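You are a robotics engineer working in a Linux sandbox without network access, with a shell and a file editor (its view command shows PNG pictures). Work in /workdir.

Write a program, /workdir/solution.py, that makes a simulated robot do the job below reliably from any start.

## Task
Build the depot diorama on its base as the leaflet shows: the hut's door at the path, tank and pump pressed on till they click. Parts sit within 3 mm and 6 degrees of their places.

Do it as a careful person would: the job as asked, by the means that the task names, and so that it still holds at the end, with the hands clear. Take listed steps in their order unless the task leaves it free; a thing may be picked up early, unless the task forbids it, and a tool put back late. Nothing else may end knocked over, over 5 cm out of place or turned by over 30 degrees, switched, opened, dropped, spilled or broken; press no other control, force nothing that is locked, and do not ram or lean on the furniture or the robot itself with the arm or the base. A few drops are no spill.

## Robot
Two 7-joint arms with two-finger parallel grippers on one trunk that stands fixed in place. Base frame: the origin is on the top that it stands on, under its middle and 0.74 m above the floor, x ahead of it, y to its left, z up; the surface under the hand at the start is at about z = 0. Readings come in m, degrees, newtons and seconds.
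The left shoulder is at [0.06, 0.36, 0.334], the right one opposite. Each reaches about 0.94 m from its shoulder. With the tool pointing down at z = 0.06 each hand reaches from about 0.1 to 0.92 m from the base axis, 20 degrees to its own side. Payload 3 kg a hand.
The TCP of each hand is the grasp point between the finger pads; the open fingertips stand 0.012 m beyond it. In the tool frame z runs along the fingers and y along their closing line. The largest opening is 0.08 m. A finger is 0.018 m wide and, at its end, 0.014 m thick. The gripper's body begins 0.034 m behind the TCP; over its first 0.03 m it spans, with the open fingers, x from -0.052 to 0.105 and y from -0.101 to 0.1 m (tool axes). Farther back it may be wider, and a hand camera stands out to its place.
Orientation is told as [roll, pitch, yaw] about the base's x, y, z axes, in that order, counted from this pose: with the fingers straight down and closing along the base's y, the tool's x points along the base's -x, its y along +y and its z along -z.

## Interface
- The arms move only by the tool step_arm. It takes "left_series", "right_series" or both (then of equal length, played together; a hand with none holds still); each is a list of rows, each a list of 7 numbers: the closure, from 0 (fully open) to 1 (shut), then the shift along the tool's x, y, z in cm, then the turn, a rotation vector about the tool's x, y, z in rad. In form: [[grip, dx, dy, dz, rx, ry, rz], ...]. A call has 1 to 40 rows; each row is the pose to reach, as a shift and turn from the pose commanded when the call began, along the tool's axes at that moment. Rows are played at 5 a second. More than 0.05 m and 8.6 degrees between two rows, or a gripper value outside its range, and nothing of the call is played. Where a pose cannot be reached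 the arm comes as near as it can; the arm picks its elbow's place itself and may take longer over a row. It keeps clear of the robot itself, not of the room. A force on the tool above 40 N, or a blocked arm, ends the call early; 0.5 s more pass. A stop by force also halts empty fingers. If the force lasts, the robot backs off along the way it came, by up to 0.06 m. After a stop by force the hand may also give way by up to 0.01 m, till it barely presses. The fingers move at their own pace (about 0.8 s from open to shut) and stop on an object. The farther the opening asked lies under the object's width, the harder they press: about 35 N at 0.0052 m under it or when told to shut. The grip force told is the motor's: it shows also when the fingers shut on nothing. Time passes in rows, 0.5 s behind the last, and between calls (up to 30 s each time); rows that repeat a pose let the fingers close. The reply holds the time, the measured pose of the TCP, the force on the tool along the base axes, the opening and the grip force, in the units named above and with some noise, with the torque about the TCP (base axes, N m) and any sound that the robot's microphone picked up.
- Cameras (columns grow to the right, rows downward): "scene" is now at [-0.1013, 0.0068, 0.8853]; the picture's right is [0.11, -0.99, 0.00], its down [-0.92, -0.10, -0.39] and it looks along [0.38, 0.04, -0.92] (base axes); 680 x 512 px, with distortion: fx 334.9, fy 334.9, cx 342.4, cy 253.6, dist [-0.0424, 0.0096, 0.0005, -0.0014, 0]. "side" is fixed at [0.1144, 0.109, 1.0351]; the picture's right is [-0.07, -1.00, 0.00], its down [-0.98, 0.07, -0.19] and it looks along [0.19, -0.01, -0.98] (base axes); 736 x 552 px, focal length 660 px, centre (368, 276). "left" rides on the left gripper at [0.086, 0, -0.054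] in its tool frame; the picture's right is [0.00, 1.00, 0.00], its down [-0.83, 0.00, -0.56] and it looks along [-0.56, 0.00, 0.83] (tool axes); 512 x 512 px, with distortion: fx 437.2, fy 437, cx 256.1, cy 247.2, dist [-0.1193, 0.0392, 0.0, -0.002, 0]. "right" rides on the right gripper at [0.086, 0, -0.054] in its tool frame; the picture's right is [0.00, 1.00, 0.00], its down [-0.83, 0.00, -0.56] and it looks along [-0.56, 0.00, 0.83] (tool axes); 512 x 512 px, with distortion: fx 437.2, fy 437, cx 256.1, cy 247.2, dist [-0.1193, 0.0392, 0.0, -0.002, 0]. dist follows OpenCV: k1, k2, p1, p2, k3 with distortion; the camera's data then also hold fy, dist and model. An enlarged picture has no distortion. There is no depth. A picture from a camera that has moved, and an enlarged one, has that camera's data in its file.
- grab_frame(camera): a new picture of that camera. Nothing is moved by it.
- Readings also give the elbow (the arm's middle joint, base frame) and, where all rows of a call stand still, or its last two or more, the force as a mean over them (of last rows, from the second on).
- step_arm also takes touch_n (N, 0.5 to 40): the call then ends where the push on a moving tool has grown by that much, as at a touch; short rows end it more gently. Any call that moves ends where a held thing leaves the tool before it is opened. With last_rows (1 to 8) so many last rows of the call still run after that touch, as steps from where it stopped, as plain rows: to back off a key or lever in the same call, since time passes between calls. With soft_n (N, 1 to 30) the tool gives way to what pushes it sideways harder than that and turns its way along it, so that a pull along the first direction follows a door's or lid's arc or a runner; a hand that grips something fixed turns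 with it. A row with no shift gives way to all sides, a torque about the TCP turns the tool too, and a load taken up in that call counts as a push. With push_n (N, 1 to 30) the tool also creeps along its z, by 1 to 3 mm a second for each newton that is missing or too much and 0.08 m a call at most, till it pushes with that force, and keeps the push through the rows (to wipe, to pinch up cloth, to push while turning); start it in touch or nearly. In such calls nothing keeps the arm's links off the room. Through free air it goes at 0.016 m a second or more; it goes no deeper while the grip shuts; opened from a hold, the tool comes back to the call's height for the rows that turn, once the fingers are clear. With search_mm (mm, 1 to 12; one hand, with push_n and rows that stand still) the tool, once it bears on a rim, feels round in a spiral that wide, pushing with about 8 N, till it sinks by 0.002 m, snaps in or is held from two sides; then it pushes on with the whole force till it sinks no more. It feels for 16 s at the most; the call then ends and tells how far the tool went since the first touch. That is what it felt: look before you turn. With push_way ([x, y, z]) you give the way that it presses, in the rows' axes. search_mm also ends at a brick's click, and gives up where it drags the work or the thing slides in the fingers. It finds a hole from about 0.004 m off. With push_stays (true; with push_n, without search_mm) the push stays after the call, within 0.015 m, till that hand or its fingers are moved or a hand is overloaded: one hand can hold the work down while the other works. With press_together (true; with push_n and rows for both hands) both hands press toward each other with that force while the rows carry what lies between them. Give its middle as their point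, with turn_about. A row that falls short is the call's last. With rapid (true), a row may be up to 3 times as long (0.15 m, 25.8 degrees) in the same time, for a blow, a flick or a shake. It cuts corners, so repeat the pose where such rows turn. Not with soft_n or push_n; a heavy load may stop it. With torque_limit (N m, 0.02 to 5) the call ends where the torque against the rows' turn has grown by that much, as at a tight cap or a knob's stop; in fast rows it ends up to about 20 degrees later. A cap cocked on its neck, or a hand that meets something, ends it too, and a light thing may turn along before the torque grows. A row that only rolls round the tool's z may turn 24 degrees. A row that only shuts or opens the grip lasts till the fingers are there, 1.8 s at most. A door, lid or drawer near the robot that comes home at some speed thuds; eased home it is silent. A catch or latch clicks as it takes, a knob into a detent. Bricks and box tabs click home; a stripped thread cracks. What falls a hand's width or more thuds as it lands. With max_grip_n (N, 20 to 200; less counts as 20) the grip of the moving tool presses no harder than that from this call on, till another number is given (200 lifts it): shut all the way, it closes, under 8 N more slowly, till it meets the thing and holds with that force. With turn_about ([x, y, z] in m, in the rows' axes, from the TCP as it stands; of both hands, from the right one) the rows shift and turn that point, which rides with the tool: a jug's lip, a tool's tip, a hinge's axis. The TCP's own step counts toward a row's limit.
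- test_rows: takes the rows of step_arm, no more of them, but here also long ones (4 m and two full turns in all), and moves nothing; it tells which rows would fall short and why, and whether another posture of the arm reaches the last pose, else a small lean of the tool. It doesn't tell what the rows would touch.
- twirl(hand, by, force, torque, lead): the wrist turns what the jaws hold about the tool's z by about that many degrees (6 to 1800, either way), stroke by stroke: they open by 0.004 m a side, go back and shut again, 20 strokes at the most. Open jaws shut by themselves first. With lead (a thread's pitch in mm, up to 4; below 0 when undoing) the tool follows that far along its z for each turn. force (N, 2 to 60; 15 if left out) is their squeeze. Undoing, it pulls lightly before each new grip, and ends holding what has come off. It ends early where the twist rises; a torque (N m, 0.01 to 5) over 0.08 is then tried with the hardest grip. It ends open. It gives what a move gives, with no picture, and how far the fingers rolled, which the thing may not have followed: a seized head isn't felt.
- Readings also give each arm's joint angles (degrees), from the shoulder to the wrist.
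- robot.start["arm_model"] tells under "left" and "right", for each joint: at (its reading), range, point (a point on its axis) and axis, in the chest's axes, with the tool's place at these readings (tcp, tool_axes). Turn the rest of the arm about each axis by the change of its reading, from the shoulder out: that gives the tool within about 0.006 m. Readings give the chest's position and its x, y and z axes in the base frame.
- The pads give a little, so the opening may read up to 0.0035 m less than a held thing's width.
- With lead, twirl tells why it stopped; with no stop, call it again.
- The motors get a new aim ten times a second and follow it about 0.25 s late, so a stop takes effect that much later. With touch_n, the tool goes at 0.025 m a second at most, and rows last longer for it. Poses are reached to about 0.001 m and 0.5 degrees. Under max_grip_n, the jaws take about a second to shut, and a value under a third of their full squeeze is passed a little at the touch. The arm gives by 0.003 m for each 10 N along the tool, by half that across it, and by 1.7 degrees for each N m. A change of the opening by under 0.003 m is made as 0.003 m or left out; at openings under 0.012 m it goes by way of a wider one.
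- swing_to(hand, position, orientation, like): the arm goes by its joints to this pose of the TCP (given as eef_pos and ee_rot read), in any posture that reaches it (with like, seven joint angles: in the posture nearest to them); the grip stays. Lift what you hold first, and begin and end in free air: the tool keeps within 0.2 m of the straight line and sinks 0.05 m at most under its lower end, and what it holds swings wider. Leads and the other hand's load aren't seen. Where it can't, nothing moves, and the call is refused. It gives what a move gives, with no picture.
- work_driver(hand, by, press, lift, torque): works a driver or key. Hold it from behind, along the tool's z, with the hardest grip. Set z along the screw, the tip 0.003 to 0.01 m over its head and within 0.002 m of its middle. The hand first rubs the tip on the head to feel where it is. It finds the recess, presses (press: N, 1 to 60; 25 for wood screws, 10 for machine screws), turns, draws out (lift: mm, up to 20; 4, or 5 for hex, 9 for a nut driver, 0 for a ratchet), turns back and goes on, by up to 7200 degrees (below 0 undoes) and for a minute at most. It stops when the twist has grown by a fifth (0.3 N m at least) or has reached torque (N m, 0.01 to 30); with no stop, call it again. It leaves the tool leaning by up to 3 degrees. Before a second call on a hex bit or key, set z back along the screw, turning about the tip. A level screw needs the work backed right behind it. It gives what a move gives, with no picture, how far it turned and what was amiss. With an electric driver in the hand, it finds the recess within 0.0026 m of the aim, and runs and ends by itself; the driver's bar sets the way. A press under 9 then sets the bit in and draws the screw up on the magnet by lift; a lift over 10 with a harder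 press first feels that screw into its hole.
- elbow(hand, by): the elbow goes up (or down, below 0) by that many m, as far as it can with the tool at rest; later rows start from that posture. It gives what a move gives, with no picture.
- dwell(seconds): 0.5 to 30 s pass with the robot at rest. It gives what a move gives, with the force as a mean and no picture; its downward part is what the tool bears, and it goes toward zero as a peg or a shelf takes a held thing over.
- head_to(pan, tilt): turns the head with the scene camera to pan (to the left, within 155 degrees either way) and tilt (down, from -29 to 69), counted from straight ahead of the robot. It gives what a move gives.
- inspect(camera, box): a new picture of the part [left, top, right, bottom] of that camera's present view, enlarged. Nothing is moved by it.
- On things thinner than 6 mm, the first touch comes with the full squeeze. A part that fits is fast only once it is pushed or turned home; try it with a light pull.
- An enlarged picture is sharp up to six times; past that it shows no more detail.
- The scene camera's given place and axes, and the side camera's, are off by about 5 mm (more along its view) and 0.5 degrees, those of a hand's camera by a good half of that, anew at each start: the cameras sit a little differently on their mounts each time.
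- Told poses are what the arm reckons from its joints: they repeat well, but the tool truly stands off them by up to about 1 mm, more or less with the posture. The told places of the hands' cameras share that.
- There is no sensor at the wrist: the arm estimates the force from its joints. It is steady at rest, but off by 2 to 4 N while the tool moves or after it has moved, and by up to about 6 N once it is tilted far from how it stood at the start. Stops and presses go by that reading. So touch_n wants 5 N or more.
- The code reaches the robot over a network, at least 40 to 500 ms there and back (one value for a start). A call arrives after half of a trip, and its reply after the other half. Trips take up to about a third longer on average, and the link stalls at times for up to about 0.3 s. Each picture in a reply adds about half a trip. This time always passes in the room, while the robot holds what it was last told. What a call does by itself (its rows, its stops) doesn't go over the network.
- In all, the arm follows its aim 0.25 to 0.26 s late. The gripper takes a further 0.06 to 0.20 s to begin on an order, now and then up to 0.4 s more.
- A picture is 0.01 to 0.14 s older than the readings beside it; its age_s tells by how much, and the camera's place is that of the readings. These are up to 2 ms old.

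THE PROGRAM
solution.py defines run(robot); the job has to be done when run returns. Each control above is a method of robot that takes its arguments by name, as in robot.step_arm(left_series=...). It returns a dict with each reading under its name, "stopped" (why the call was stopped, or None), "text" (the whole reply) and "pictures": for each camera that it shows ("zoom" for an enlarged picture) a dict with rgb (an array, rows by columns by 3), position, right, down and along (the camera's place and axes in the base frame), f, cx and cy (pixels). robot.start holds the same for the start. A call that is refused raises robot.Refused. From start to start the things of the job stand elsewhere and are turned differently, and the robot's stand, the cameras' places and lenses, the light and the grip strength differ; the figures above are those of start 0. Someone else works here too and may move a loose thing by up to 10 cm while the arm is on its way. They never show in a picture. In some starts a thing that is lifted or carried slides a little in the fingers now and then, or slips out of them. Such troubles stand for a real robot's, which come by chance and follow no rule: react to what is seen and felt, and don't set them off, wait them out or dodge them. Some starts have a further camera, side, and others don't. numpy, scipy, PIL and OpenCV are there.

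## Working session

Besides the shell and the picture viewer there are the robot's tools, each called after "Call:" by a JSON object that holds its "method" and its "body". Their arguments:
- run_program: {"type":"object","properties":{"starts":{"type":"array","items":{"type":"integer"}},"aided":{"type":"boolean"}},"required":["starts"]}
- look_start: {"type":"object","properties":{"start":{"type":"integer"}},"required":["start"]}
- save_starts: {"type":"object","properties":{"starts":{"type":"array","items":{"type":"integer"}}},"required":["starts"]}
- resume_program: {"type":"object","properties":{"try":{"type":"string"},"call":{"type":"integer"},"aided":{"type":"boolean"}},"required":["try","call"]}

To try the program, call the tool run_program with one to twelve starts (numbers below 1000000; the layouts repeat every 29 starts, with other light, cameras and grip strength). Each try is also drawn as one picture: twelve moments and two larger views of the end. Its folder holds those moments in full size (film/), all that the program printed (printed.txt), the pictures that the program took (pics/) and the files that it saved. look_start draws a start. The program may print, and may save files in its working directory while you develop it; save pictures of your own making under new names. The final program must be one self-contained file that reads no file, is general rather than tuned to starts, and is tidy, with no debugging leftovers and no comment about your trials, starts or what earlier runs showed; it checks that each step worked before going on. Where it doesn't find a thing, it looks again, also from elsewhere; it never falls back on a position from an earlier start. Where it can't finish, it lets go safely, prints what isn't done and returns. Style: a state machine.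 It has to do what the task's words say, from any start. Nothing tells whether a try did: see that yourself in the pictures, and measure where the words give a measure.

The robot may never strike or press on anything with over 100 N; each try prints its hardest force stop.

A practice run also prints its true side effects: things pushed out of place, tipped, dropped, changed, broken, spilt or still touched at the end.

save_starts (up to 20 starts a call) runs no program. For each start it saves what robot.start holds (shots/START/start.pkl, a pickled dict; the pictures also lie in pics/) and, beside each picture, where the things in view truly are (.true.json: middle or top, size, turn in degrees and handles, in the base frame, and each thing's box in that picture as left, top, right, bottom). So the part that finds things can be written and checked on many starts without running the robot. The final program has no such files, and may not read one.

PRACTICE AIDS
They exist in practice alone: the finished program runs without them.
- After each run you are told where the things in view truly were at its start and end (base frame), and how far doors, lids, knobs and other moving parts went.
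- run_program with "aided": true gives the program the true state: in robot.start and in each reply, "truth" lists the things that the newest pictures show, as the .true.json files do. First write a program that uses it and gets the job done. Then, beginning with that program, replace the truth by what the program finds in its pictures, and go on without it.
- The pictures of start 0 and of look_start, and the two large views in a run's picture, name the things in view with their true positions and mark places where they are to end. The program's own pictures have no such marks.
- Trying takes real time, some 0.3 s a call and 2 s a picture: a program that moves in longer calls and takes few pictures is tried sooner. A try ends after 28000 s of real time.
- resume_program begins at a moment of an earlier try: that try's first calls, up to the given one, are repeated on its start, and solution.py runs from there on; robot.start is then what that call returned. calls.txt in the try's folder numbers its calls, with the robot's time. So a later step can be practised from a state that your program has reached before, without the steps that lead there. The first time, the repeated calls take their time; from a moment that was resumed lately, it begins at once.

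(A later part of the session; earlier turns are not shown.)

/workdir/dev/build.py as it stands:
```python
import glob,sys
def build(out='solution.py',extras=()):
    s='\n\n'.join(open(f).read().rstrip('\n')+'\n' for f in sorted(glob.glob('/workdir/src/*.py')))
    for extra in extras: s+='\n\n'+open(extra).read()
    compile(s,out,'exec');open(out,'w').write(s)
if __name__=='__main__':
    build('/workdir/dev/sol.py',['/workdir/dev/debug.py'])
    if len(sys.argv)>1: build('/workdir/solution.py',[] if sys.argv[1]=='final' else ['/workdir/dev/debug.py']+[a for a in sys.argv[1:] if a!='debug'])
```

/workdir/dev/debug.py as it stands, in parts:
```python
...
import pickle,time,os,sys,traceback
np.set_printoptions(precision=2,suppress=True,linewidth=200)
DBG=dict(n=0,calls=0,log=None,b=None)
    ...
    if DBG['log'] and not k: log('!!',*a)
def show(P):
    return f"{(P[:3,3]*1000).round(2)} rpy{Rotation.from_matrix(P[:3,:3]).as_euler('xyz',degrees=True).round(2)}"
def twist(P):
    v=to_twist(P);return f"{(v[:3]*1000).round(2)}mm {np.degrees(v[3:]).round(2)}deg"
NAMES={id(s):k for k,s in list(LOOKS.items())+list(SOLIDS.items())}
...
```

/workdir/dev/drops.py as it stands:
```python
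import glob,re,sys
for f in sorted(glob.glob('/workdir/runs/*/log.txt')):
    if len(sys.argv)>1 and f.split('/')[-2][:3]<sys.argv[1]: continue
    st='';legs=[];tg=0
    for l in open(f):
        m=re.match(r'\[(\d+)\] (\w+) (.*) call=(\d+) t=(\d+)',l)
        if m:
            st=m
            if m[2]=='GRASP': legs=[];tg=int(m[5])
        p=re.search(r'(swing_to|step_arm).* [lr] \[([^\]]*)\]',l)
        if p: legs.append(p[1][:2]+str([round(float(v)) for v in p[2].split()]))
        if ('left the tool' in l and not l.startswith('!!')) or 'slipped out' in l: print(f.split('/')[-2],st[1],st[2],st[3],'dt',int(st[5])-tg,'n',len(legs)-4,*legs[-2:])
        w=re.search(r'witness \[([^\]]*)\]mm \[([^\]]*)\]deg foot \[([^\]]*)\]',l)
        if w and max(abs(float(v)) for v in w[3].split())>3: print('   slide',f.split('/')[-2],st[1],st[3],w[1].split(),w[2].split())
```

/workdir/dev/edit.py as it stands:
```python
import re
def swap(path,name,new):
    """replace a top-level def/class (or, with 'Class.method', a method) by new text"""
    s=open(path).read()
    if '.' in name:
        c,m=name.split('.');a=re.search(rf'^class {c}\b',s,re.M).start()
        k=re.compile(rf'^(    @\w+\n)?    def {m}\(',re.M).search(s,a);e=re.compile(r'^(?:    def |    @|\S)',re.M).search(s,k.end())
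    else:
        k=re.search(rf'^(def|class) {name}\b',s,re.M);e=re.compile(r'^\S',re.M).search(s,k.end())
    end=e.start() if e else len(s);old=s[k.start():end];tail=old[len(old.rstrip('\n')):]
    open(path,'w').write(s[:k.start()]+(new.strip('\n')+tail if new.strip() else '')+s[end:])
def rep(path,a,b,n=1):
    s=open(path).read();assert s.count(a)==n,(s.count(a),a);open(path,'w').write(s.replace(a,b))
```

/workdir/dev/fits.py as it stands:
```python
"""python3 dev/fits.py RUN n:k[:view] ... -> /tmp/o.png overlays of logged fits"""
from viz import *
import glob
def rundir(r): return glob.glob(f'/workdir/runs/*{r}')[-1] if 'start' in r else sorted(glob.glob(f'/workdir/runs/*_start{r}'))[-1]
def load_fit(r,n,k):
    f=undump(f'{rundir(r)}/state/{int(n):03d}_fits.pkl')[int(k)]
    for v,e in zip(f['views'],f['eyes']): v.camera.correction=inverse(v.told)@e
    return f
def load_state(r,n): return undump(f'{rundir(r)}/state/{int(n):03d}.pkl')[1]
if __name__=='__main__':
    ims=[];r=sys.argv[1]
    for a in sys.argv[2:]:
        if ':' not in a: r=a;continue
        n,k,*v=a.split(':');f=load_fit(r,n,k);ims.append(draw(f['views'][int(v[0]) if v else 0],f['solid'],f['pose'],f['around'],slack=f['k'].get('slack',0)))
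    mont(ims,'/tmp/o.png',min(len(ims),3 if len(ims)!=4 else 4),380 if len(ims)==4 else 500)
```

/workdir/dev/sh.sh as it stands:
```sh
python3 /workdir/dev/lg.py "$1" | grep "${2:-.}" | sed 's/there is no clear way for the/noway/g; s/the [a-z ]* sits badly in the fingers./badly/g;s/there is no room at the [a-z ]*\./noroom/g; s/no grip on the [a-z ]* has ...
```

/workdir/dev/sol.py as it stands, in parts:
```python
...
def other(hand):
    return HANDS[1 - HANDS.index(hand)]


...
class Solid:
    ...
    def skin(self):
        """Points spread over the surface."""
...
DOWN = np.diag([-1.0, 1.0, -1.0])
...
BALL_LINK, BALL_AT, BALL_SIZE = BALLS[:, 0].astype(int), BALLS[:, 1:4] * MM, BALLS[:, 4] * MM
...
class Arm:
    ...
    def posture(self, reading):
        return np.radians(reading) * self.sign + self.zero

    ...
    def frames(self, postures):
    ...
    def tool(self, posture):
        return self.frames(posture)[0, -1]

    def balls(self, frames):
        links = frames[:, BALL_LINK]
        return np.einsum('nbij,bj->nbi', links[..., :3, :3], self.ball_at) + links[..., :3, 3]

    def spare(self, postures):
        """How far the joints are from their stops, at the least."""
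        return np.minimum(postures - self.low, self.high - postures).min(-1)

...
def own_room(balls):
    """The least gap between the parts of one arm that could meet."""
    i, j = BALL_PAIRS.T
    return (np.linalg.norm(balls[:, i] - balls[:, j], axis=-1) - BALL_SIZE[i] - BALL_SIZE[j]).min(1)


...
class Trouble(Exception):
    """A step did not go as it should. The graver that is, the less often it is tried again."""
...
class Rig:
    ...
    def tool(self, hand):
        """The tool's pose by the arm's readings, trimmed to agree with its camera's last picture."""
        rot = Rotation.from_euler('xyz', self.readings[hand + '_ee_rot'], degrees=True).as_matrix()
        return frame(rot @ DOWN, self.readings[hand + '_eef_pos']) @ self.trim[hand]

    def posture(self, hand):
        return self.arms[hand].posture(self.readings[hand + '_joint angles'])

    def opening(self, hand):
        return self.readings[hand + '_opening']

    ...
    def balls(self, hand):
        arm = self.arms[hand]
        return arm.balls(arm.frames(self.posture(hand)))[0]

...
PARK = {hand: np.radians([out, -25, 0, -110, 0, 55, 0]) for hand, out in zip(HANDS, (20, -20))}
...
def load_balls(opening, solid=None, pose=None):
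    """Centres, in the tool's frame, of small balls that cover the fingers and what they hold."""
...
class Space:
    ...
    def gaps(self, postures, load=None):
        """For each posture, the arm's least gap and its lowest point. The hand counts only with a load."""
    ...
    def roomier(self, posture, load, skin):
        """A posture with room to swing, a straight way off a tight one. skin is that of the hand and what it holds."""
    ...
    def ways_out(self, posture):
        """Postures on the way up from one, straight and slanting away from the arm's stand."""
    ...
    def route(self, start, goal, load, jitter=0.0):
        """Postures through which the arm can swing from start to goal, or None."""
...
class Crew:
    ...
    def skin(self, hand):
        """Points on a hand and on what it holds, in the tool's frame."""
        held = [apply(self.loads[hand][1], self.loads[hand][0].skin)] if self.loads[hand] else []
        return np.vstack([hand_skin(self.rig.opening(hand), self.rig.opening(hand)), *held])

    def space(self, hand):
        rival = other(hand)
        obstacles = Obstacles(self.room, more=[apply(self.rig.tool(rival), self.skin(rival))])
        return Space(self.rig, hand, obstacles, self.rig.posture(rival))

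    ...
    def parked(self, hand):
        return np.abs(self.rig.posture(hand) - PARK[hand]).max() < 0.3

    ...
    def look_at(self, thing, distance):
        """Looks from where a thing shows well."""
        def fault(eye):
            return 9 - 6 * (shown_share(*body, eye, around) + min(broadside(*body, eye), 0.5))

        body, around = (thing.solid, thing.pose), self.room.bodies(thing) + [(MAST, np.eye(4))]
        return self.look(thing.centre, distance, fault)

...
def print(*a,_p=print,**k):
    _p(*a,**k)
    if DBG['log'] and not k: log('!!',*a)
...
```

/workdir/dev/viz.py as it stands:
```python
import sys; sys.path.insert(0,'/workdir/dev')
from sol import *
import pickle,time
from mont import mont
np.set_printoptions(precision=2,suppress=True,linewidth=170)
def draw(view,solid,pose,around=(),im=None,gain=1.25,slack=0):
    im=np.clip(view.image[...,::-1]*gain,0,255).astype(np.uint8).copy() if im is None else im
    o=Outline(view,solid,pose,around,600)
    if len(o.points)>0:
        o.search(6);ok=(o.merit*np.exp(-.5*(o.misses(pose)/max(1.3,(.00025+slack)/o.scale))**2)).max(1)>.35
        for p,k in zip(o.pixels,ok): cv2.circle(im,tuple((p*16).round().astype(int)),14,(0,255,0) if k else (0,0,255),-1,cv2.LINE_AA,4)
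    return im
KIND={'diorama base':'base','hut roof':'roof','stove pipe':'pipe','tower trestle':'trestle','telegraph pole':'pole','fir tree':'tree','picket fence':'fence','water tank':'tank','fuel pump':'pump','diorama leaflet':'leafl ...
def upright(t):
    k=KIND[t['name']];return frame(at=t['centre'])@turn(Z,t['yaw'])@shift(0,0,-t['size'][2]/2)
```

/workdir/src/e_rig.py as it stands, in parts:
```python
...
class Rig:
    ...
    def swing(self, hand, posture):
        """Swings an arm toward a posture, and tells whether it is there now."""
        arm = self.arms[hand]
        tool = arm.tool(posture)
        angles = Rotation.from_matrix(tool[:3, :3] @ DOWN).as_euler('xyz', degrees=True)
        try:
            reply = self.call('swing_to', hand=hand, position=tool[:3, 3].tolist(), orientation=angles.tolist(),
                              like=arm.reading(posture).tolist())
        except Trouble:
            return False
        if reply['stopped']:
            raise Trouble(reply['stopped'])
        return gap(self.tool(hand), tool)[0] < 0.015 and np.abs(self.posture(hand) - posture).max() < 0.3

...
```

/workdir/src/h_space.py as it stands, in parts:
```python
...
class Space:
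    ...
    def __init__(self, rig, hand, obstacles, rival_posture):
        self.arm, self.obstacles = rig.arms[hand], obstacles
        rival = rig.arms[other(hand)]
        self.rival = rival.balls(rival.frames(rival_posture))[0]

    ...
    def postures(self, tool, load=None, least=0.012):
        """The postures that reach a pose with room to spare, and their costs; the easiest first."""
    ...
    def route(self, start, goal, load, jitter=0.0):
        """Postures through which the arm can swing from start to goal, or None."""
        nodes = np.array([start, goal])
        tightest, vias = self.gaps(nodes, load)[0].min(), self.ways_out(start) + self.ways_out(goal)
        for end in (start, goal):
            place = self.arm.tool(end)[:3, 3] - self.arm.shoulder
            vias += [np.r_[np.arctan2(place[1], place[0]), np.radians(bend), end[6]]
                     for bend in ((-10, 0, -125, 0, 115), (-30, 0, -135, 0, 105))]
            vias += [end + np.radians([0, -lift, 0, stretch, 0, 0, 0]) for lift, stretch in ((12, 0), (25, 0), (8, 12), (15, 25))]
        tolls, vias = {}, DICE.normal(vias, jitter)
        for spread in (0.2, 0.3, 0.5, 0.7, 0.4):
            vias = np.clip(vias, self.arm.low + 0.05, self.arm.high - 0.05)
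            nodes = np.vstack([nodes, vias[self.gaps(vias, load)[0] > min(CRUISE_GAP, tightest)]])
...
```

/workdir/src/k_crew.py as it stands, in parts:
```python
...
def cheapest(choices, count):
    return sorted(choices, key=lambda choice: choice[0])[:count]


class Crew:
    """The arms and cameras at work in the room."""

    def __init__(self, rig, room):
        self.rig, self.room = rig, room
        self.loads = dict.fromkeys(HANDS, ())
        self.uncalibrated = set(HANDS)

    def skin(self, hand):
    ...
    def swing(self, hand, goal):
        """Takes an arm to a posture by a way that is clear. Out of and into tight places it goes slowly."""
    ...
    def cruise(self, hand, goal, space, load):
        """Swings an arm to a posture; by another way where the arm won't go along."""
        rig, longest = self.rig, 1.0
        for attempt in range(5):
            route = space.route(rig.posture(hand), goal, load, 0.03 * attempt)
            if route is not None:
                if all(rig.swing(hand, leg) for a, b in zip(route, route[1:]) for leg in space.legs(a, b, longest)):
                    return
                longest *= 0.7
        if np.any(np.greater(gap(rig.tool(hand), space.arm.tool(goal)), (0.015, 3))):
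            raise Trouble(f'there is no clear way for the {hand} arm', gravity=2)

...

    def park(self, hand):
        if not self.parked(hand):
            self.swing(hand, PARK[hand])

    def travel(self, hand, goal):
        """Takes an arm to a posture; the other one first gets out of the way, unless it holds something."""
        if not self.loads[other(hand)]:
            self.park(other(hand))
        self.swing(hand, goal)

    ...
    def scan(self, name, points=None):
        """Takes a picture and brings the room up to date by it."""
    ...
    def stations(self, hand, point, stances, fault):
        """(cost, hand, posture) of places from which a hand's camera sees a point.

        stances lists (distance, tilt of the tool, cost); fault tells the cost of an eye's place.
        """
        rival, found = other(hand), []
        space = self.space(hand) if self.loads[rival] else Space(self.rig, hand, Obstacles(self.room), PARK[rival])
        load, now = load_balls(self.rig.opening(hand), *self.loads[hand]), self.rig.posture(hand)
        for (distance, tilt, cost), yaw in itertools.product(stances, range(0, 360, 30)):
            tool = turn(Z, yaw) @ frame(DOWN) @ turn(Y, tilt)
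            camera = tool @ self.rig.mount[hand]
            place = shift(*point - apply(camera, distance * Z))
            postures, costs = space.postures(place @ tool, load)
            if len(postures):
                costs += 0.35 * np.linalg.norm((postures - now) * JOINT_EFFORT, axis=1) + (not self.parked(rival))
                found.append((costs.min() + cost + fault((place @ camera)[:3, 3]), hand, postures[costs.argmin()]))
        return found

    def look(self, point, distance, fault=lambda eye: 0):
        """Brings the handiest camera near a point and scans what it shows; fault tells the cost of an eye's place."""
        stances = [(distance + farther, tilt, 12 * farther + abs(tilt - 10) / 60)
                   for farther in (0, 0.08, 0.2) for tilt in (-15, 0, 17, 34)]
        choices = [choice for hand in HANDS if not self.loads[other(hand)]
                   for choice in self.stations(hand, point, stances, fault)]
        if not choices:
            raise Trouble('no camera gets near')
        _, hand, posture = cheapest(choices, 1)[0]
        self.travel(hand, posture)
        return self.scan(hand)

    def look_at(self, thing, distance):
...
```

```bash
cd /workdir/dev; cat > tmp1.py <<'E'
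from fits import *
class Done(Exception): pass
def probe(b,h,goal):
    rig=b.rig;sp=b.crew.space(h);load=load_balls(rig.opening(h),*b.crew.loads[h]);q=rig.posture(h)
    ends=[sp.roomier(e,load,b.crew.skin(h)) for e in (q,goal)]
    for e in (q,goal,*ends):
        B=sp.arm.balls(sp.arm.frames(e));print('  ',np.degrees(e).round(),(sp.arm.tool(e)[:3,3]*1000).round(),'gap',(sp.gaps([e],load)[0]*1000).round(),'own',(own_room(B)*1000).round(),'rival',((cdist(B[0],sp.rival)-BALL_SIZE-BALL_SIZE[:,None]).min()*1000).round(),'spare',sp.arm.spare(e[None]).round(2),len(sp.ways_out(e)))
    t0=time.time();print([sp.route(*ends,load,.03*k) is not None for k in range(4)],time.time()-t0)
b=load_state('19',73);probe(b,'right',PARK['right'])
b=load_state('19',207)
def travel(h,g): print(h,b.crew.parked('left'));probe(b,h,g);raise Done
b.crew.travel=travel
try: b.crew.look_at(b.part,.22)
except Done: pass
E
python3 tmp1.py; sed -n '/^\[206\]/,/^\[209\]/p' ../runs/024_start19/log.txt | grep -v "fit#" | cut -c1-250 | head -8
```

```text
   [ 64.  58.  -8. -66. -21.  54. -25.] [409.  39. 158.] gap [48.] own [49.] rival 66.0 spare [0.72] 7
   [ -20.  -25.    0. -110.    0.   55.    0.] [ 332. -459.  548.] gap [98.] own [66.] rival 202.0 spare [0.94] 12
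   [ 64.  58.  -8. -66. -21.  54. -25.] [409.  39. 158.] gap [48.] own [49.] rival 66.0 spare [0.72] 7
   [ -20.  -25.    0. -110.    0.   55.    0.] [ 332. -459.  548.] gap [98.] own [66.] rival 202.0 spare [0.94] 12
[False, False, False, False] 6.239437103271484
right True
   [  87.  -53.   63. -154.   11.  113.   98.] [-171. -131.  281.] gap [67.] own [45.] rival 400.0 spare [0.35] 12
   [  49.    6.   18. -139.   -3.  145.   10.] [248.  92. 165.] gap [35.] own [63.] rival 111.0 spare [0.61] 12
   [  87.  -53.   63. -154.   11.  113.   98.] [-171. -131.  281.] gap [67.] own [45.] rival 400.0 spare [0.35] 12
   [  49.    6.   18. -139.   -3.  145.   10.] [248.  92. 165.] gap [35.] own [63.] rival 111.0 spare [0.61] 12
[False, True, False, False] 5.873655319213867
[206] CHECK fence call=541 t=975 cpu=210
  542 grab_frame {'camera': 'left'}  
  543 swing_to  l [299.92 119.61 205.94] F[ 0.4 -1.3 -1.3] o18.9 dq1  
  544 swing_to  l [404.66 277.73 370.76] F[-0.3 -1.2 -0.7] o18.9 dq0  
  545 swing_to  l [331.14 457.94 547.68] F[ 0.8 -1.4 -0.9] o18.9 dq0  
!! Could not see that it sits in its place: there is no clear way for the right arm.
    on seat [-0.23  0.11  0.37]mm [  -0.09    0.61 -179.86]deg [0.2 0.4 0.4] False
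[207] RECOVER fence call=545 t=981 cpu=219
```

```bash
cd /workdir; cat > dev/tmp0.py <<'E'
from edit import *
K='/workdir/src/k_crew.py';H='/workdir/src/h_space.py'
swap(K,'Crew.park','''    def park(self, hand):
        """Takes an arm out of the way; where the other one bars that, it goes first."""
        if not self.parked(hand):
            try:
                self.swing(hand, PARK[hand])
            except NoWay:
                self.swing(other(hand), PARK[other(hand)])
                self.swing(hand, PARK[hand])
''')
rep(K,"            except NoWay:\n","            except NoWay:\n                if self.loads[other(hand)]:\n                    raise\n")
rep(K,"raise Trouble(f'there is no clear way","raise NoWay(f'there is no clear way")
rep(K,"class Crew:",'class NoWay(Trouble):\n    """An arm finds no clear way to a posture."""\n\n\nclass Crew:')
rep(H,"        self.arm, self.obstacles = rig.arms[hand], obstacles\n","        self.arm, self.obstacles, self.park = rig.arms[hand], obstacles, PARK[hand]\n")
rep(H,"self.ways_out(start) + self.ways_out(goal)\n","[self.park] + self.ways_out(start) + self.ways_out(goal)\n")
E
python3 dev/tmp0.py; python3 dev/build.py; cd dev; cat >> tmp1.py <<'E'
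probe(b,'right',PARK['right'])
b=load_state('19',73);probe(b,'left',PARK['left'])
E
sed -i 's/for e in (q,goal,\*ends)/for e in (q,)/' tmp1.py; python3 tmp1.py
```

```text
   [ 64.  58.  -8. -66. -21.  54. -25.] [409.  39. 158.] gap [48.] own [49.] rival 66.0 spare [0.72] 7
[False, False, False, False] 6.783652305603027
right True
   [  87.  -53.   63. -154.   11.  113.   98.] [-171. -131.  281.] gap [67.] own [45.] rival 400.0 spare [0.35] 12
[False, False, False, False] 6.52205753326416
   [  87.  -53.   63. -154.   11.  113.   98.] [-171. -131.  281.] gap [67.] own [45.] rival 400.0 spare [0.35] 12
[False, False, True, True] 5.287463665008545
   [-32.  37. -16. -60.   6.  82. 163.] [ 551. -108.  352.] gap [39.] own [76.] rival 66.0 spare [0.81] 4
[True, True, True, True] 0.13132023811340332
```

```bash
cd /workdir; cat > dev/tmp0.py <<'E'
from edit import *
K='/workdir/src/k_crew.py';H='/workdir/src/h_space.py'
rep(K,"""            postures, costs = space.postures(place @ tool, load)
            if len(postures):
""","""            postures, costs = space.postures(place @ tool, load)
            behind_mast = place[0, 3] < 0.06 and abs(place[1, 3]) < abs(space.arm.shoulder[1])
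            if len(postures) and not behind_mast:
""")
rep(K,"""        if not choices:
            raise Trouble('no camera gets near')
        _, hand, posture = cheapest(choices, 1)[0]
        self.travel(hand, posture)
        return self.scan(hand)
""","""        for _, hand, posture in cheapest(choices, 11)[::5]:
            with contextlib.suppress(NoWay):
                self.travel(hand, posture)
                return self.scan(hand)
        raise Trouble('no camera gets near', gravity=2)
""")
rep('/workdir/src/e_rig.py',"        angles = Rotation.from_matrix(tool[:3, :3] @ DOWN).as_euler('xyz', degrees=True)\n","        angles = Rotation.from_matrix(tool[:3, :3] @ DOWN).as_euler('xyz', degrees=True)\n")
rep('/workdir/dev/debug.py',"np.set_printoptions","import warnings\nnp.set_printoptions")
rep('/workdir/dev/debug.py',"""def show(P):
    return""","""def show(P):
  with warnings.catch_warnings():
    warnings.simplefilter('ignore')
    return""")
E
python3 dev/tmp0.py; python3 dev/build.py debug; W=330 sh dev/sh.sh 21 '!\[';  W=330 sh dev/sh.sh 16 '!\['; grep -B8 "did not come up" runs/024_start21/log.txt | grep -v fit# | sed 's/ T\[[^]]*\]//; s/  */ /g' | cut -c1-170 | tail -4; python3 dev/drops.py 2>/dev/null | grep 024 | head
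```

```text
[62] t=293 LOCATE: r5.4/1/38 ![66]stopped (right hand): the held thing left the tool; the comm r9.0/14/75 W[72][1.9 9.1 3.7] W[75][-0.1 0.1 0.1] sf-1.0  [0.3 -0.3 1.] 
[83] t=400 LOCATE: l1.1/14/15 ![86]the trestle did not come up. ![89]the trestle has slipped out. r6.7/51/82 OFFER[97] l1.8/38/37 W[103][0.1 1.5 -0.2] sf-0.6  [0.3 -0.1 1.2] 
[159] t=770 LOCATE: r0.2/0/0 ![161]moved r0.2/2/0 W[169][-1.8 0.3 0.4] sf0.0  [0.2 0.4 0.2] 
[202] t=937 FINISH: ![202]!! The diorama is built.
[15] t=96 LOCATE: r0.5/1/0 ![21]the end wall may have slid in the fingers. W[25][-0.1 -0.1 0.1] sf-0.0  [0.5 0. 0.5] 
[180] t=916 FINISH: ![180]!! The diorama is built.
 250 step_arm {'touch_n': 7} l [ 114.01 -151.03 80.52] F[-0.3 -0.6 0.6] o58.0 rows9 
 251 step_arm l [ 114.11 -150.93 80.52] F[-0.2 -0.6 0.6] o45.2 rows3 
 252 step_arm {'touch_n': 25} l [ 114.21 -150.83 105.32] F[-0.3 1.1 0. ] o21.1 rows7 stopped in row 6 (left hand): the held thing left the tool 
!! Could not grip it and lift it: the trestle did not come up.
   slide 024_start17 21 end wall ['0.84', '0.26', '11.93'] ['0.', '0.09', '-0.34']
   slide 024_start18 66 pipe ['-9.44', '-0.46', '1.98'] ['5.55', '-2.03', '1.19']
   slide 024_start18 75 pipe ['-7.78', '0.04', '6.98'] ['0.04', '0.7', '1.58']
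   slide 024_start18 89 trestle ['-1.91', '-0.27', '6.46'] ['-0.27', '-0.49', '0.98']
   slide 024_start18 140 tree ['-0.3', '-0.87', '-2.08'] ['-2.21', '-2.4', '5.85']
   slide 024_start18 157 tree ['-2.99', '0.23', '5.61'] ['0.51', '-1.57', '-1.94']
   slide 024_start18 164 tree ['-4.06', '-0.13', '3.93'] ['0.05', '-0.09', '-1.84']
   slide 024_start18 172 tree ['-2.06', '-0.24', '-1.09'] ['-0.43', '-3.45', '3.21']
   slide 024_start18 188 tree ['4.24', '1.03', '3.91'] ['0.84', '0.13', '4.02']
   slide 024_start18 193 tree ['-0.03', '0.74', '2.37'] ['-0.69', '-1.96', '0.13']
```

Call:
{"method": "run_program", "body": {"starts": [22,23,24,25,26,27,28]}}

```text
start 22: the program ran to its end; ended at 986 s after 576 calls; force stops 1, the hardest at 44 N; side effects: none; picture: runs/025_start22/film.png
truly, at the start (base frame, m): diorama base middle [0.326, 0.02, 0.034], turned -97.0 degrees; door wall middle [0.41, 0.275, 0.036], turned -94.0 degrees; window wall middle [0.514, 0.268, 0.036], turned -94.0 degrees; end wall middle [0.358, 0.278, 0.036], turned -94.0 degrees; end wall middle [0.462, 0.272, 0.036], turned -94.0 degrees; hut roof middle [0.134, 0.136, 0.024], turned 80.0 degrees; stove pipe middle [0.256, -0.402, 0.006], turned -138.0 degrees; tower trestle middle [0.113, 0.03, 0.048], turned 2.0 degrees; telegraph pole middle [0.489, -0.204, 0.078], turned -94.0 degrees; fir tree middle [0.128, -0.132, 0.063], turned 48.0 degrees; picket fence middle [0.244, -0.203, 0.033], turned -94.0 degrees; picket fence middle [0.304, -0.206, 0.033], turned -94.0 degrees; water tank middle [0.275, -0.295, 0.029], turned -94.0 degrees; fuel pump middle [0.198, -0.263, 0.013], turned -167.0 degrees; diorama leaflet middle [0.654, -0.003, 0.133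], turned -93.0 degrees; propeller middle [0.34, -0.472, 0.016], turned -4.0 degrees
truly, at the end (base frame, m): diorama base middle [0.327, 0.02, 0.034], turned -97.0 degrees; door wall middle [0.342, 0.081, 0.052], turned -97.0 degrees; window wall middle [0.409, 0.073, 0.052], turned 83.0 degrees; end wall middle [0.382, 0.127, 0.052], turned 173.0 degrees; end wall middle [0.37, 0.027, 0.052], turned -7.0 degrees; hut roof middle [0.376, 0.078, 0.097], turned -97.0 degrees; stove pipe middle [0.376, 0.078, 0.128], turned -127.0 degrees; tower trestle middle [0.375, -0.048, 0.058], turned -97.0 degrees; telegraph pole middle [0.306, 0.139, 0.08], turned -96.0 degrees; fir tree middle [0.308, -0.082, 0.073], turned 164.0 degrees; picket fence middle [0.245, 0.028, 0.035], turned -97.0 degrees; picket fence middle [0.234, -0.062, 0.035], turned 83.0 degrees; water tank middle [0.375, -0.048, 0.115], turned 143.0 degrees; fuel pump middle [0.295, -0.004, 0.05], turned 30.0 degrees
Could not see the part and the base from near by: the roof is not where it was seen.
Could not grip it and lift it: the fingers did not close on the pipe.
Could not go to the part and check that it is still there: the pipe has been moved.
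Could not go to the part and check that it is still there: the tank has been moved.
The diorama is built.

start 23: the program ran to its end; ended at 1018 s after 556 calls; force stops 0; side effects: none; picture: runs/025_start23/film.png
truly, at the start (base frame, m): diorama base middle [0.367, 0.127, 0.034], turned -95.0 degrees; door wall middle [0.385, 0.402, 0.036], turned -91.0 degrees; window wall middle [0.489, 0.4, 0.036], turned -91.0 degrees; end wall middle [0.333, 0.402, 0.036], turned -91.0 degrees; end wall middle [0.437, 0.401, 0.036], turned -91.0 degrees; hut roof middle [0.25, 0.5, 0.031], turned 131.0 degrees; stove pipe middle [0.206, -0.27, 0.006], turned 126.0 degrees; tower trestle middle [0.194, 0.088, 0.048], turned 33.0 degrees; telegraph pole middle [0.465, -0.095, 0.078], turned -95.0 degrees; fir tree middle [0.351, -0.08, 0.071], turned 174.0 degrees; picket fence middle [0.221, -0.086, 0.033], turned -95.0 degrees; picket fence middle [0.28, -0.092, 0.033], turned -95.0 degrees; water tank middle [0.25, -0.202, 0.029], turned -58.0 degrees; fuel pump middle [0.156, -0.071, 0.009], turned 162.0 degrees; diorama leaflet middle [0.635, 0.117, 0.133], turned -98.0 degrees; nose case middle [0.402, -0.445, 0.024], turned -95.0 degrees
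truly, at the end (base frame, m): diorama base middle [0.367, 0.127, 0.034], turned -95.0 degrees; door wall middle [0.381, 0.188, 0.052], turned 85.0 degrees; window wall middle [0.448, 0.182, 0.052], turned -95.0 degrees; end wall middle [0.419, 0.235, 0.052], turned -5.0 degrees; end wall middle [0.41, 0.135, 0.052], turned 175.0 degrees; hut roof middle [0.415, 0.185, 0.097], turned 85.0 degrees; stove pipe middle [0.415, 0.185, 0.128], turned 70.0 degrees; tower trestle middle [0.418, 0.06, 0.058], turned -5.0 degrees; telegraph pole middle [0.343, 0.245, 0.08], turned -94.0 degrees; fir tree middle [0.353, 0.024, 0.073], turned -82.0 degrees; picket fence middle [0.286, 0.131, 0.035], turned -95.0 degrees; picket fence middle [0.278, 0.042, 0.035], turned -95.0 degrees; water tank middle [0.418, 0.06, 0.115], turned 77.0 degrees; fuel pump middle [0.337, 0.101, 0.05], turned 4.0 degrees
Could not go to the part and check that it is still there: the door wall has been moved.
Could not see the part and the base from near by: the pipe is not where it was seen.
The diorama is built.

start 24: the program ran to its end; ended at 2777 s after 1201 calls; force stops 0; side effects: none; picture: runs/025_start24/film.png
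truly, at the start (base frame, m): diorama base middle [0.334, 0.182, 0.034], turned -83.0 degrees; door wall middle [0.327, 0.455, 0.036], turned -86.0 degrees; window wall middle [0.431, 0.461, 0.036], turned -86.0 degrees; end wall middle [0.275, 0.451, 0.036], turned -86.0 degrees; end wall middle [0.379, 0.458, 0.036], turned -86.0 degrees; hut roof middle [0.164, 0.49, 0.032], turned -172.0 degrees; stove pipe middle [0.281, -0.012, 0.029], turned 9.0 degrees; tower trestle middle [0.367, -0.009, 0.056], turned -117.0 degrees; telegraph pole middle [0.493, -0.027, 0.078], turned -85.0 degrees; fir tree middle [0.599, -0.088, 0.063], turned -35.0 degrees; picket fence middle [0.251, -0.061, 0.033], turned -85.0 degrees; picket fence middle [0.31, -0.056, 0.033], turned -85.0 degrees; water tank middle [0.405, -0.112, 0.029], turned 31.0 degrees; fuel pump middle [0.344, -0.077, 0.017], turned -10.0 degrees; diorama leaflet middle [0.613, 0.332, 0.133], turned -87.0 degrees; hut parts board middle [0.305, 0.453, 0.011], turned -86.0 degrees
truly, at the end (base frame, m): diorama base middle [0.334, 0.182, 0.034], turned -83.0 degrees; door wall middle [0.335, 0.244, 0.052], turned -83.0 degrees; window wall middle [0.402, 0.253, 0.052], turned -83.0 degrees; end wall middle [0.362, 0.298, 0.052], turned 7.0 degrees; end wall middle [0.375, 0.199, 0.052], turned -173.0 degrees; hut roof middle [0.369, 0.249, 0.097], turned 97.0 degrees; stove pipe middle [0.368, 0.249, 0.128], turned 65.0 degrees; tower trestle middle [0.398, 0.127, 0.058], turned 7.0 degrees; telegraph pole middle [0.286, 0.293, 0.08], turned -83.0 degrees; fir tree middle [0.341, 0.078, 0.073], turned -122.0 degrees; picket fence middle [0.253, 0.169, 0.035], turned 97.0 degrees; picket fence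 middle [0.264, 0.08, 0.035], turned -83.0 degrees; water tank middle [0.162, 0.032, 0.021], turned -44.0 degrees; fuel pump middle [0.31, 0.15, 0.05], turned -35.0 degrees
Could not line it up with its seat: the end wall may have slid in the fingers.
Could not go to the part and check that it is still there: the tank has been moved.
Could not ease it in and push it home: the tank does not go in.
Could not ease it in and push it home: the tank does not go in.
Could not ease it in and push it home: the tank does not go in.
Could not ease it in and push it home: the tank does not go in.
Could not ease it in and push it home: the tank does not go in.
Could not ease it in and push it home: the tank does not go in.
Could not go to the part and check that it is still there: the tank is gone from its place.
Could not ease it in and push it home: the tank does not go in.
Could not ease it in and push it home: the tank does not go in.
Could not ease it in and push it home: the tank does not go in.
Could not ease it in and push it home: the tank does not go in.
Could not ease it in and push it home: the tank does not go in.
Could not ease it in and push it home: the tank does not go in.
Could not ease it in and push it home: the tank does not go in.
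Could not ease it in and push it home: the tank does not go in.
Could not ease it in and push it home: the tank does not go in.
Could not ease it in and push it home: the tank does not go in.
Could not ease it in and push it home: the tank does not go in.
Could not ease it in and push it home: the tank does not go in.
Could not ease it in and push it home: the tank does not go in.
Could not ease it in and push it home: the tank does not go in.
Could not ease it in and push it home: the tank does not go in.
Could not ease it in and push it home: the tank does not go in.
Could not ease it in and push it home: the tank does not go in.
Could not ease it in and push it home: the tank does not go in.
Could not ease it in and push it home: the tank does not go in.
Could not ease it in and push it home: the tank does not go in.
Not done: tank.

start 25: the program ran to its end; ended at 1439 s after 705 calls; force stops 0; side effects: none; picture: runs/025_start25/film.png
truly, at the start (base frame, m): diorama base middle [0.324, 0.441, 0.034], turned -83.0 degrees; door wall middle [0.319, 0.724, 0.036], turned -84.0 degrees; window wall middle [0.422, 0.734, 0.036], turned -84.0 degrees; end wall middle [0.267, 0.718, 0.036], turned -84.0 degrees; end wall middle [0.37, 0.729, 0.036], turned -84.0 degrees; hut roof middle [0.054, 0.578, 0.024], turned 135.0 degrees; stove pipe middle [0.075, 0.137, 0.006], turned 123.0 degrees; tower trestle middle [0.033, 0.208, 0.043], turned 119.0 degrees; telegraph pole middle [0.467, 0.259, 0.078], turned -84.0 degrees; fir tree middle [0.261, 0.056, 0.063], turned -32.0 degrees; picket fence middle [0.226, 0.22, 0.033], turned -84.0 degrees; picket fence middle [0.285, 0.226, 0.033], turned -84.0 degrees; water tank middle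 [0.422, 0.18, 0.029], turned -20.0 degrees; fuel pump middle [0.326, 0.15, 0.017], turned -45.0 degrees; diorama leaflet middle [0.598, 0.459, 0.133], turned -84.0 degrees; nose case middle [0.474, -0.098, 0.024], turned -84.0 degrees
truly, at the end (base frame, m): diorama base middle [0.348, 0.46, 0.034], turned -83.0 degrees; door wall middle [0.348, 0.522, 0.052], turned -83.0 degrees; window wall middle [0.416, 0.53, 0.052], turned -83.0 degrees; end wall middle [0.376, 0.576, 0.052], turned 7.0 degrees; end wall middle [0.389, 0.477, 0.052], turned 7.0 degrees; hut roof middle [0.382, 0.526, 0.097], turned 97.0 degrees; stove pipe middle [0.382, 0.526, 0.128], turned -56.0 degrees; tower trestle middle [0.412, 0.405, 0.058], turned -173.0 degrees; telegraph pole middle [0.3, 0.57, 0.08], turned 97.0 degrees; fir tree middle [0.355, 0.356, 0.073], turned 73.0 degrees; picket fence middle [0.268, 0.448, 0.035], turned -83.0 degrees; picket fence middle [0.278, 0.358, 0.035], turned -83.0 degrees; water tank middle [0.412, 0.405, 0.115], turned 109.0 degrees; fuel pump middle [0.324, 0.428, 0.05], turned -161.0 degrees
Could not bring it to its goal: stopped (left hand): the held thing left the tool; the commanded pose is now the measured one.
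Could not bring it to its goal: stopped (left hand): the held thing left the tool; the commanded pose is now the measured one.
Could not grip it and lift it: the pump did not come up.
Could not ease it in and push it home: the pole does not go in.
The diorama is built.

start 26: the program ran to its end; ended at 860 s after 538 calls; force stops 0; side effects: none; picture: runs/025_start26/film.png
truly, at the start (base frame, m): diorama base middle [0.319, 0.376, 0.034], turned -79.0 degrees; door wall middle [0.336, 0.646, 0.036], turned -88.0 degrees; window wall middle [0.439, 0.65, 0.036], turned -88.0 degrees; end wall middle [0.284, 0.645, 0.036], turned -88.0 degrees; end wall middle [0.388, 0.648, 0.036], turned -88.0 degrees; hut roof middle [0.016, 0.541, 0.024], turned -117.0 degrees; stove pipe middle [0.291, -0.044, 0.006], turned 95.0 degrees; tower trestle middle [0.448, -0.018, 0.048], turned -25.0 degrees; telegraph pole middle [0.451, 0.172, 0.078], turned -88.0 degrees; fir tree middle [0.161, -0.028, 0.063], turned -110.0 degrees; picket fence middle [0.207, 0.15, 0.033], turned -88.0 degrees; picket fence middle [0.267, 0.152, 0.033], turned -88.0 degrees; water tank middle [0.377, 0.074, 0.029], turned -13.0 degrees; fuel pump middle [0.3, 0.067, 0.017], turned 90.0 degrees; diorama leaflet middle [0.59, 0.389, 0.133], turned -90.0 degrees; nose case middle [0.432, -0.184, 0.024], turned -88.0 degrees
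truly, at the end (base frame, m): diorama base middle [0.358, 0.374, 0.034], turned -87.0 degrees; door wall middle [0.363, 0.436, 0.052], turned -87.0 degrees; window wall middle [0.431, 0.439, 0.052], turned -87.0 degrees; end wall middle [0.394, 0.488, 0.052], turned -177.0 degrees; end wall middle [0.4, 0.388, 0.052], turned -177.0 degrees; hut roof middle [0.396, 0.438, 0.097], turned -87.0 degrees; stove pipe middle [0.396, 0.438, 0.128], turned -114.0 degrees; tower trestle middle [0.418, 0.315, 0.058], turned 3.0 degrees; telegraph pole middle [0.318, 0.488, 0.08], turned 93.0 degrees; fir tree middle [0.358, 0.269, 0.073], turned 52.0 degrees; picket fence middle [0.277, 0.367, 0.035], turned 93.0 degrees; picket fence middle [0.281, 0.277, 0.035], turned 93.0 degrees; water tank middle [0.418, 0.315, 0.115], turned -3.0 degrees; fuel pump middle [0.332, 0.344, 0.05], turned -15.0 degrees
The diorama is built.

start 27: the program ran to its end; ended at 1001 s after 589 calls; force stops 0; side effects: none; picture: runs/025_start27/film.png
truly, at the start (base frame, m): diorama base middle [0.388, 0.484, 0.034], turned -94.0 degrees; door wall middle [0.409, 0.75, 0.036], turned -98.0 degrees; window wall middle [0.512, 0.735, 0.036], turned -98.0 degrees; end wall middle [0.357, 0.757, 0.036], turned -98.0 degrees; end wall middle [0.46, 0.742, 0.036], turned -98.0 degrees; hut roof middle [0.135, 0.508, 0.024], turned -52.0 degrees; stove pipe middle [0.301, 0.253, 0.029], turned 89.0 degrees; tower trestle middle [0.402, 0.211, 0.056], turned -119.0 degrees; telegraph pole middle [0.456, 0.229, 0.078], turned -92.0 degrees; fir tree middle [0.182, 0.103, 0.071], turned 72.0 degrees; picket fence middle [0.212, 0.223, 0.033], turned -92.0 degrees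; picket fence middle [0.272, 0.221, 0.033], turned -92.0 degrees; water tank middle [0.351, 0.102, 0.029], turned 29.0 degrees; fuel pump middle [0.254, 0.123, 0.017], turned 50.0 degrees; nose case middle [0.414, -0.106, 0.024], turned -96.0 degrees; diorama leaflet middle [0.631, 0.434, 0.133], turned -95.0 degrees
truly, at the end (base frame, m): diorama base middle [0.388, 0.484, 0.034], turned -94.0 degrees; door wall middle [0.4, 0.545, 0.052], turned -94.0 degrees; window wall middle [0.468, 0.54, 0.052], turned -94.0 degrees; end wall middle [0.357, 0.757, 0.036], turned -98.0 degrees; end wall middle [0.438, 0.593, 0.052], turned -4.0 degrees; hut roof middle [0.135, 0.508, 0.024], turned -52.0 degrees; stove pipe middle [0.301, 0.253, 0.029], turned 90.0 degrees; tower trestle middle [0.44, 0.418, 0.058], turned -94.0 degrees; telegraph pole middle [0.362, 0.602, 0.08], turned 86.0 degrees; fir tree middle [0.374, 0.38, 0.073], turned 131.0 degrees; picket fence middle [0.306, 0.488, 0.035], turned -94.0 degrees; picket fence middle [0.3, 0.398, 0.035], turned -94.0 degrees; water tank middle [0.44, 0.418, 0.115], turned -30.0 degrees; fuel pump middle [0.358, 0.458, 0.05], turned 42.0 degrees
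Could not grip it and lift it: the fingers did not close on the window wall.
Could not grip it and lift it: the fingers did not close on the window wall.
Could not grip it and lift it: the fingers did not close on the window wall.
Could not grip it and lift it: the fingers did not close on the window wall.
Could not go to the part and check that it is still there: the window wall has been moved.
Could not go to the part and check that it is still there: there is no room at the window wall.
Could not grip it and lift it: the fingers did not close on the window wall.
Could not go to the part and check that it is still there: the window wall has been moved.
Could not bring it to its goal: there is no clear way for the right arm.
Could not bring it to its goal: there is no clear way for the right arm.
Could not see the part and the base from near by: the end wall is not where it was seen.
Could not choose the hand and the grip: no grip on the end wall has room.
Could not choose the hand and the grip: no grip on the end wall has room.
Could not choose the hand and the grip: no grip on the end wall has room.
Could not choose the hand and the grip: no grip on the end wall has room.
Could not choose the hand and the grip: no grip on the end wall has room.
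Could not choose the hand and the grip: no grip on the end wall has room.
Could not choose the hand and the grip: no grip on the end wall has room.
Could not choose the hand and the grip: no grip on the end wall has room.
Could not choose the hand and the grip: no grip on the end wall has room.
Could not choose the hand and the grip: no grip on the end wall has room.
Could not choose the hand and the grip: no grip on the end wall has room.
Could not choose the hand and the grip: no grip on the end wall has room.
Not done: end wall, roof, pipe.

start 28: the program ran to its end; ended at 860 s after 512 calls; force stops 0; side effects: none; picture: runs/025_start28/film.png
truly, at the start (base frame, m): diorama base middle [0.393, 0.16, 0.034], turned -94.0 degrees; door wall middle [0.358, 0.427, 0.036], turned -93.0 degrees; window wall middle [0.462, 0.422, 0.036], turned -93.0 degrees; end wall middle [0.306, 0.429, 0.036], turned -93.0 degrees; end wall middle [0.41, 0.425, 0.036], turned -93.0 degrees; hut roof middle [0.151, 0.143, 0.024], turned 96.0 degrees; stove pipe middle [0.457, -0.132, 0.029], turned 48.0 degrees; tower trestle middle [0.159, -0.214, 0.048], turned 63.0 degrees; telegraph pole middle [0.495, -0.044, 0.078], turned -92.0 degrees; fir tree middle [0.516, -0.236, 0.063], turned -162.0 degrees; picket fence middle [0.25, -0.05, 0.033], turned -92.0 degrees; picket fence middle [0.31, -0.052, 0.033], turned -92.0 degrees; water tank middle [0.376, -0.159, 0.029], turned -95.0 degrees; fuel pump middle [0.27, -0.116, 0.017], turned -92.0 degrees; diorama leaflet middle [0.649, 0.194, 0.133], turned -91.0 degrees; hut parts board middle [0.336, 0.428, 0.011], turned -93.0 degrees
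truly, at the end (base frame, m): diorama base middle [0.393, 0.16, 0.034], turned -94.0 degrees; door wall middle [0.406, 0.222, 0.052], turned 86.0 degrees; window wall middle [0.473, 0.216, 0.052], turned -94.0 degrees; end wall middle [0.436, 0.169, 0.052], turned 176.0 degrees; end wall middle [0.443, 0.269, 0.052], turned 176.0 degrees; hut roof middle [0.44, 0.22, 0.097], turned -94.0 degrees; stove pipe middle [0.44, 0.22, 0.128], turned 157.0 degrees; tower trestle middle [0.445, 0.094, 0.058], turned -94.0 degrees; telegraph pole middle [0.368, 0.279, 0.08], turned -94.0 degrees; fir tree middle [0.38, 0.057, 0.073], turned -122.0 degrees; picket fence middle [0.311, 0.164, 0.035], turned 86.0 degrees; picket fence middle [0.305, 0.074, 0.035], turned -94.0 degrees; water tank middle [0.445, 0.094, 0.115], turned -83.0 degrees; fuel pump middle [0.363, 0.134, 0.05], turned 9.0 degrees
Could not line it up with its seat: the door wall may have slid in the fingers.
The diorama is built.
```

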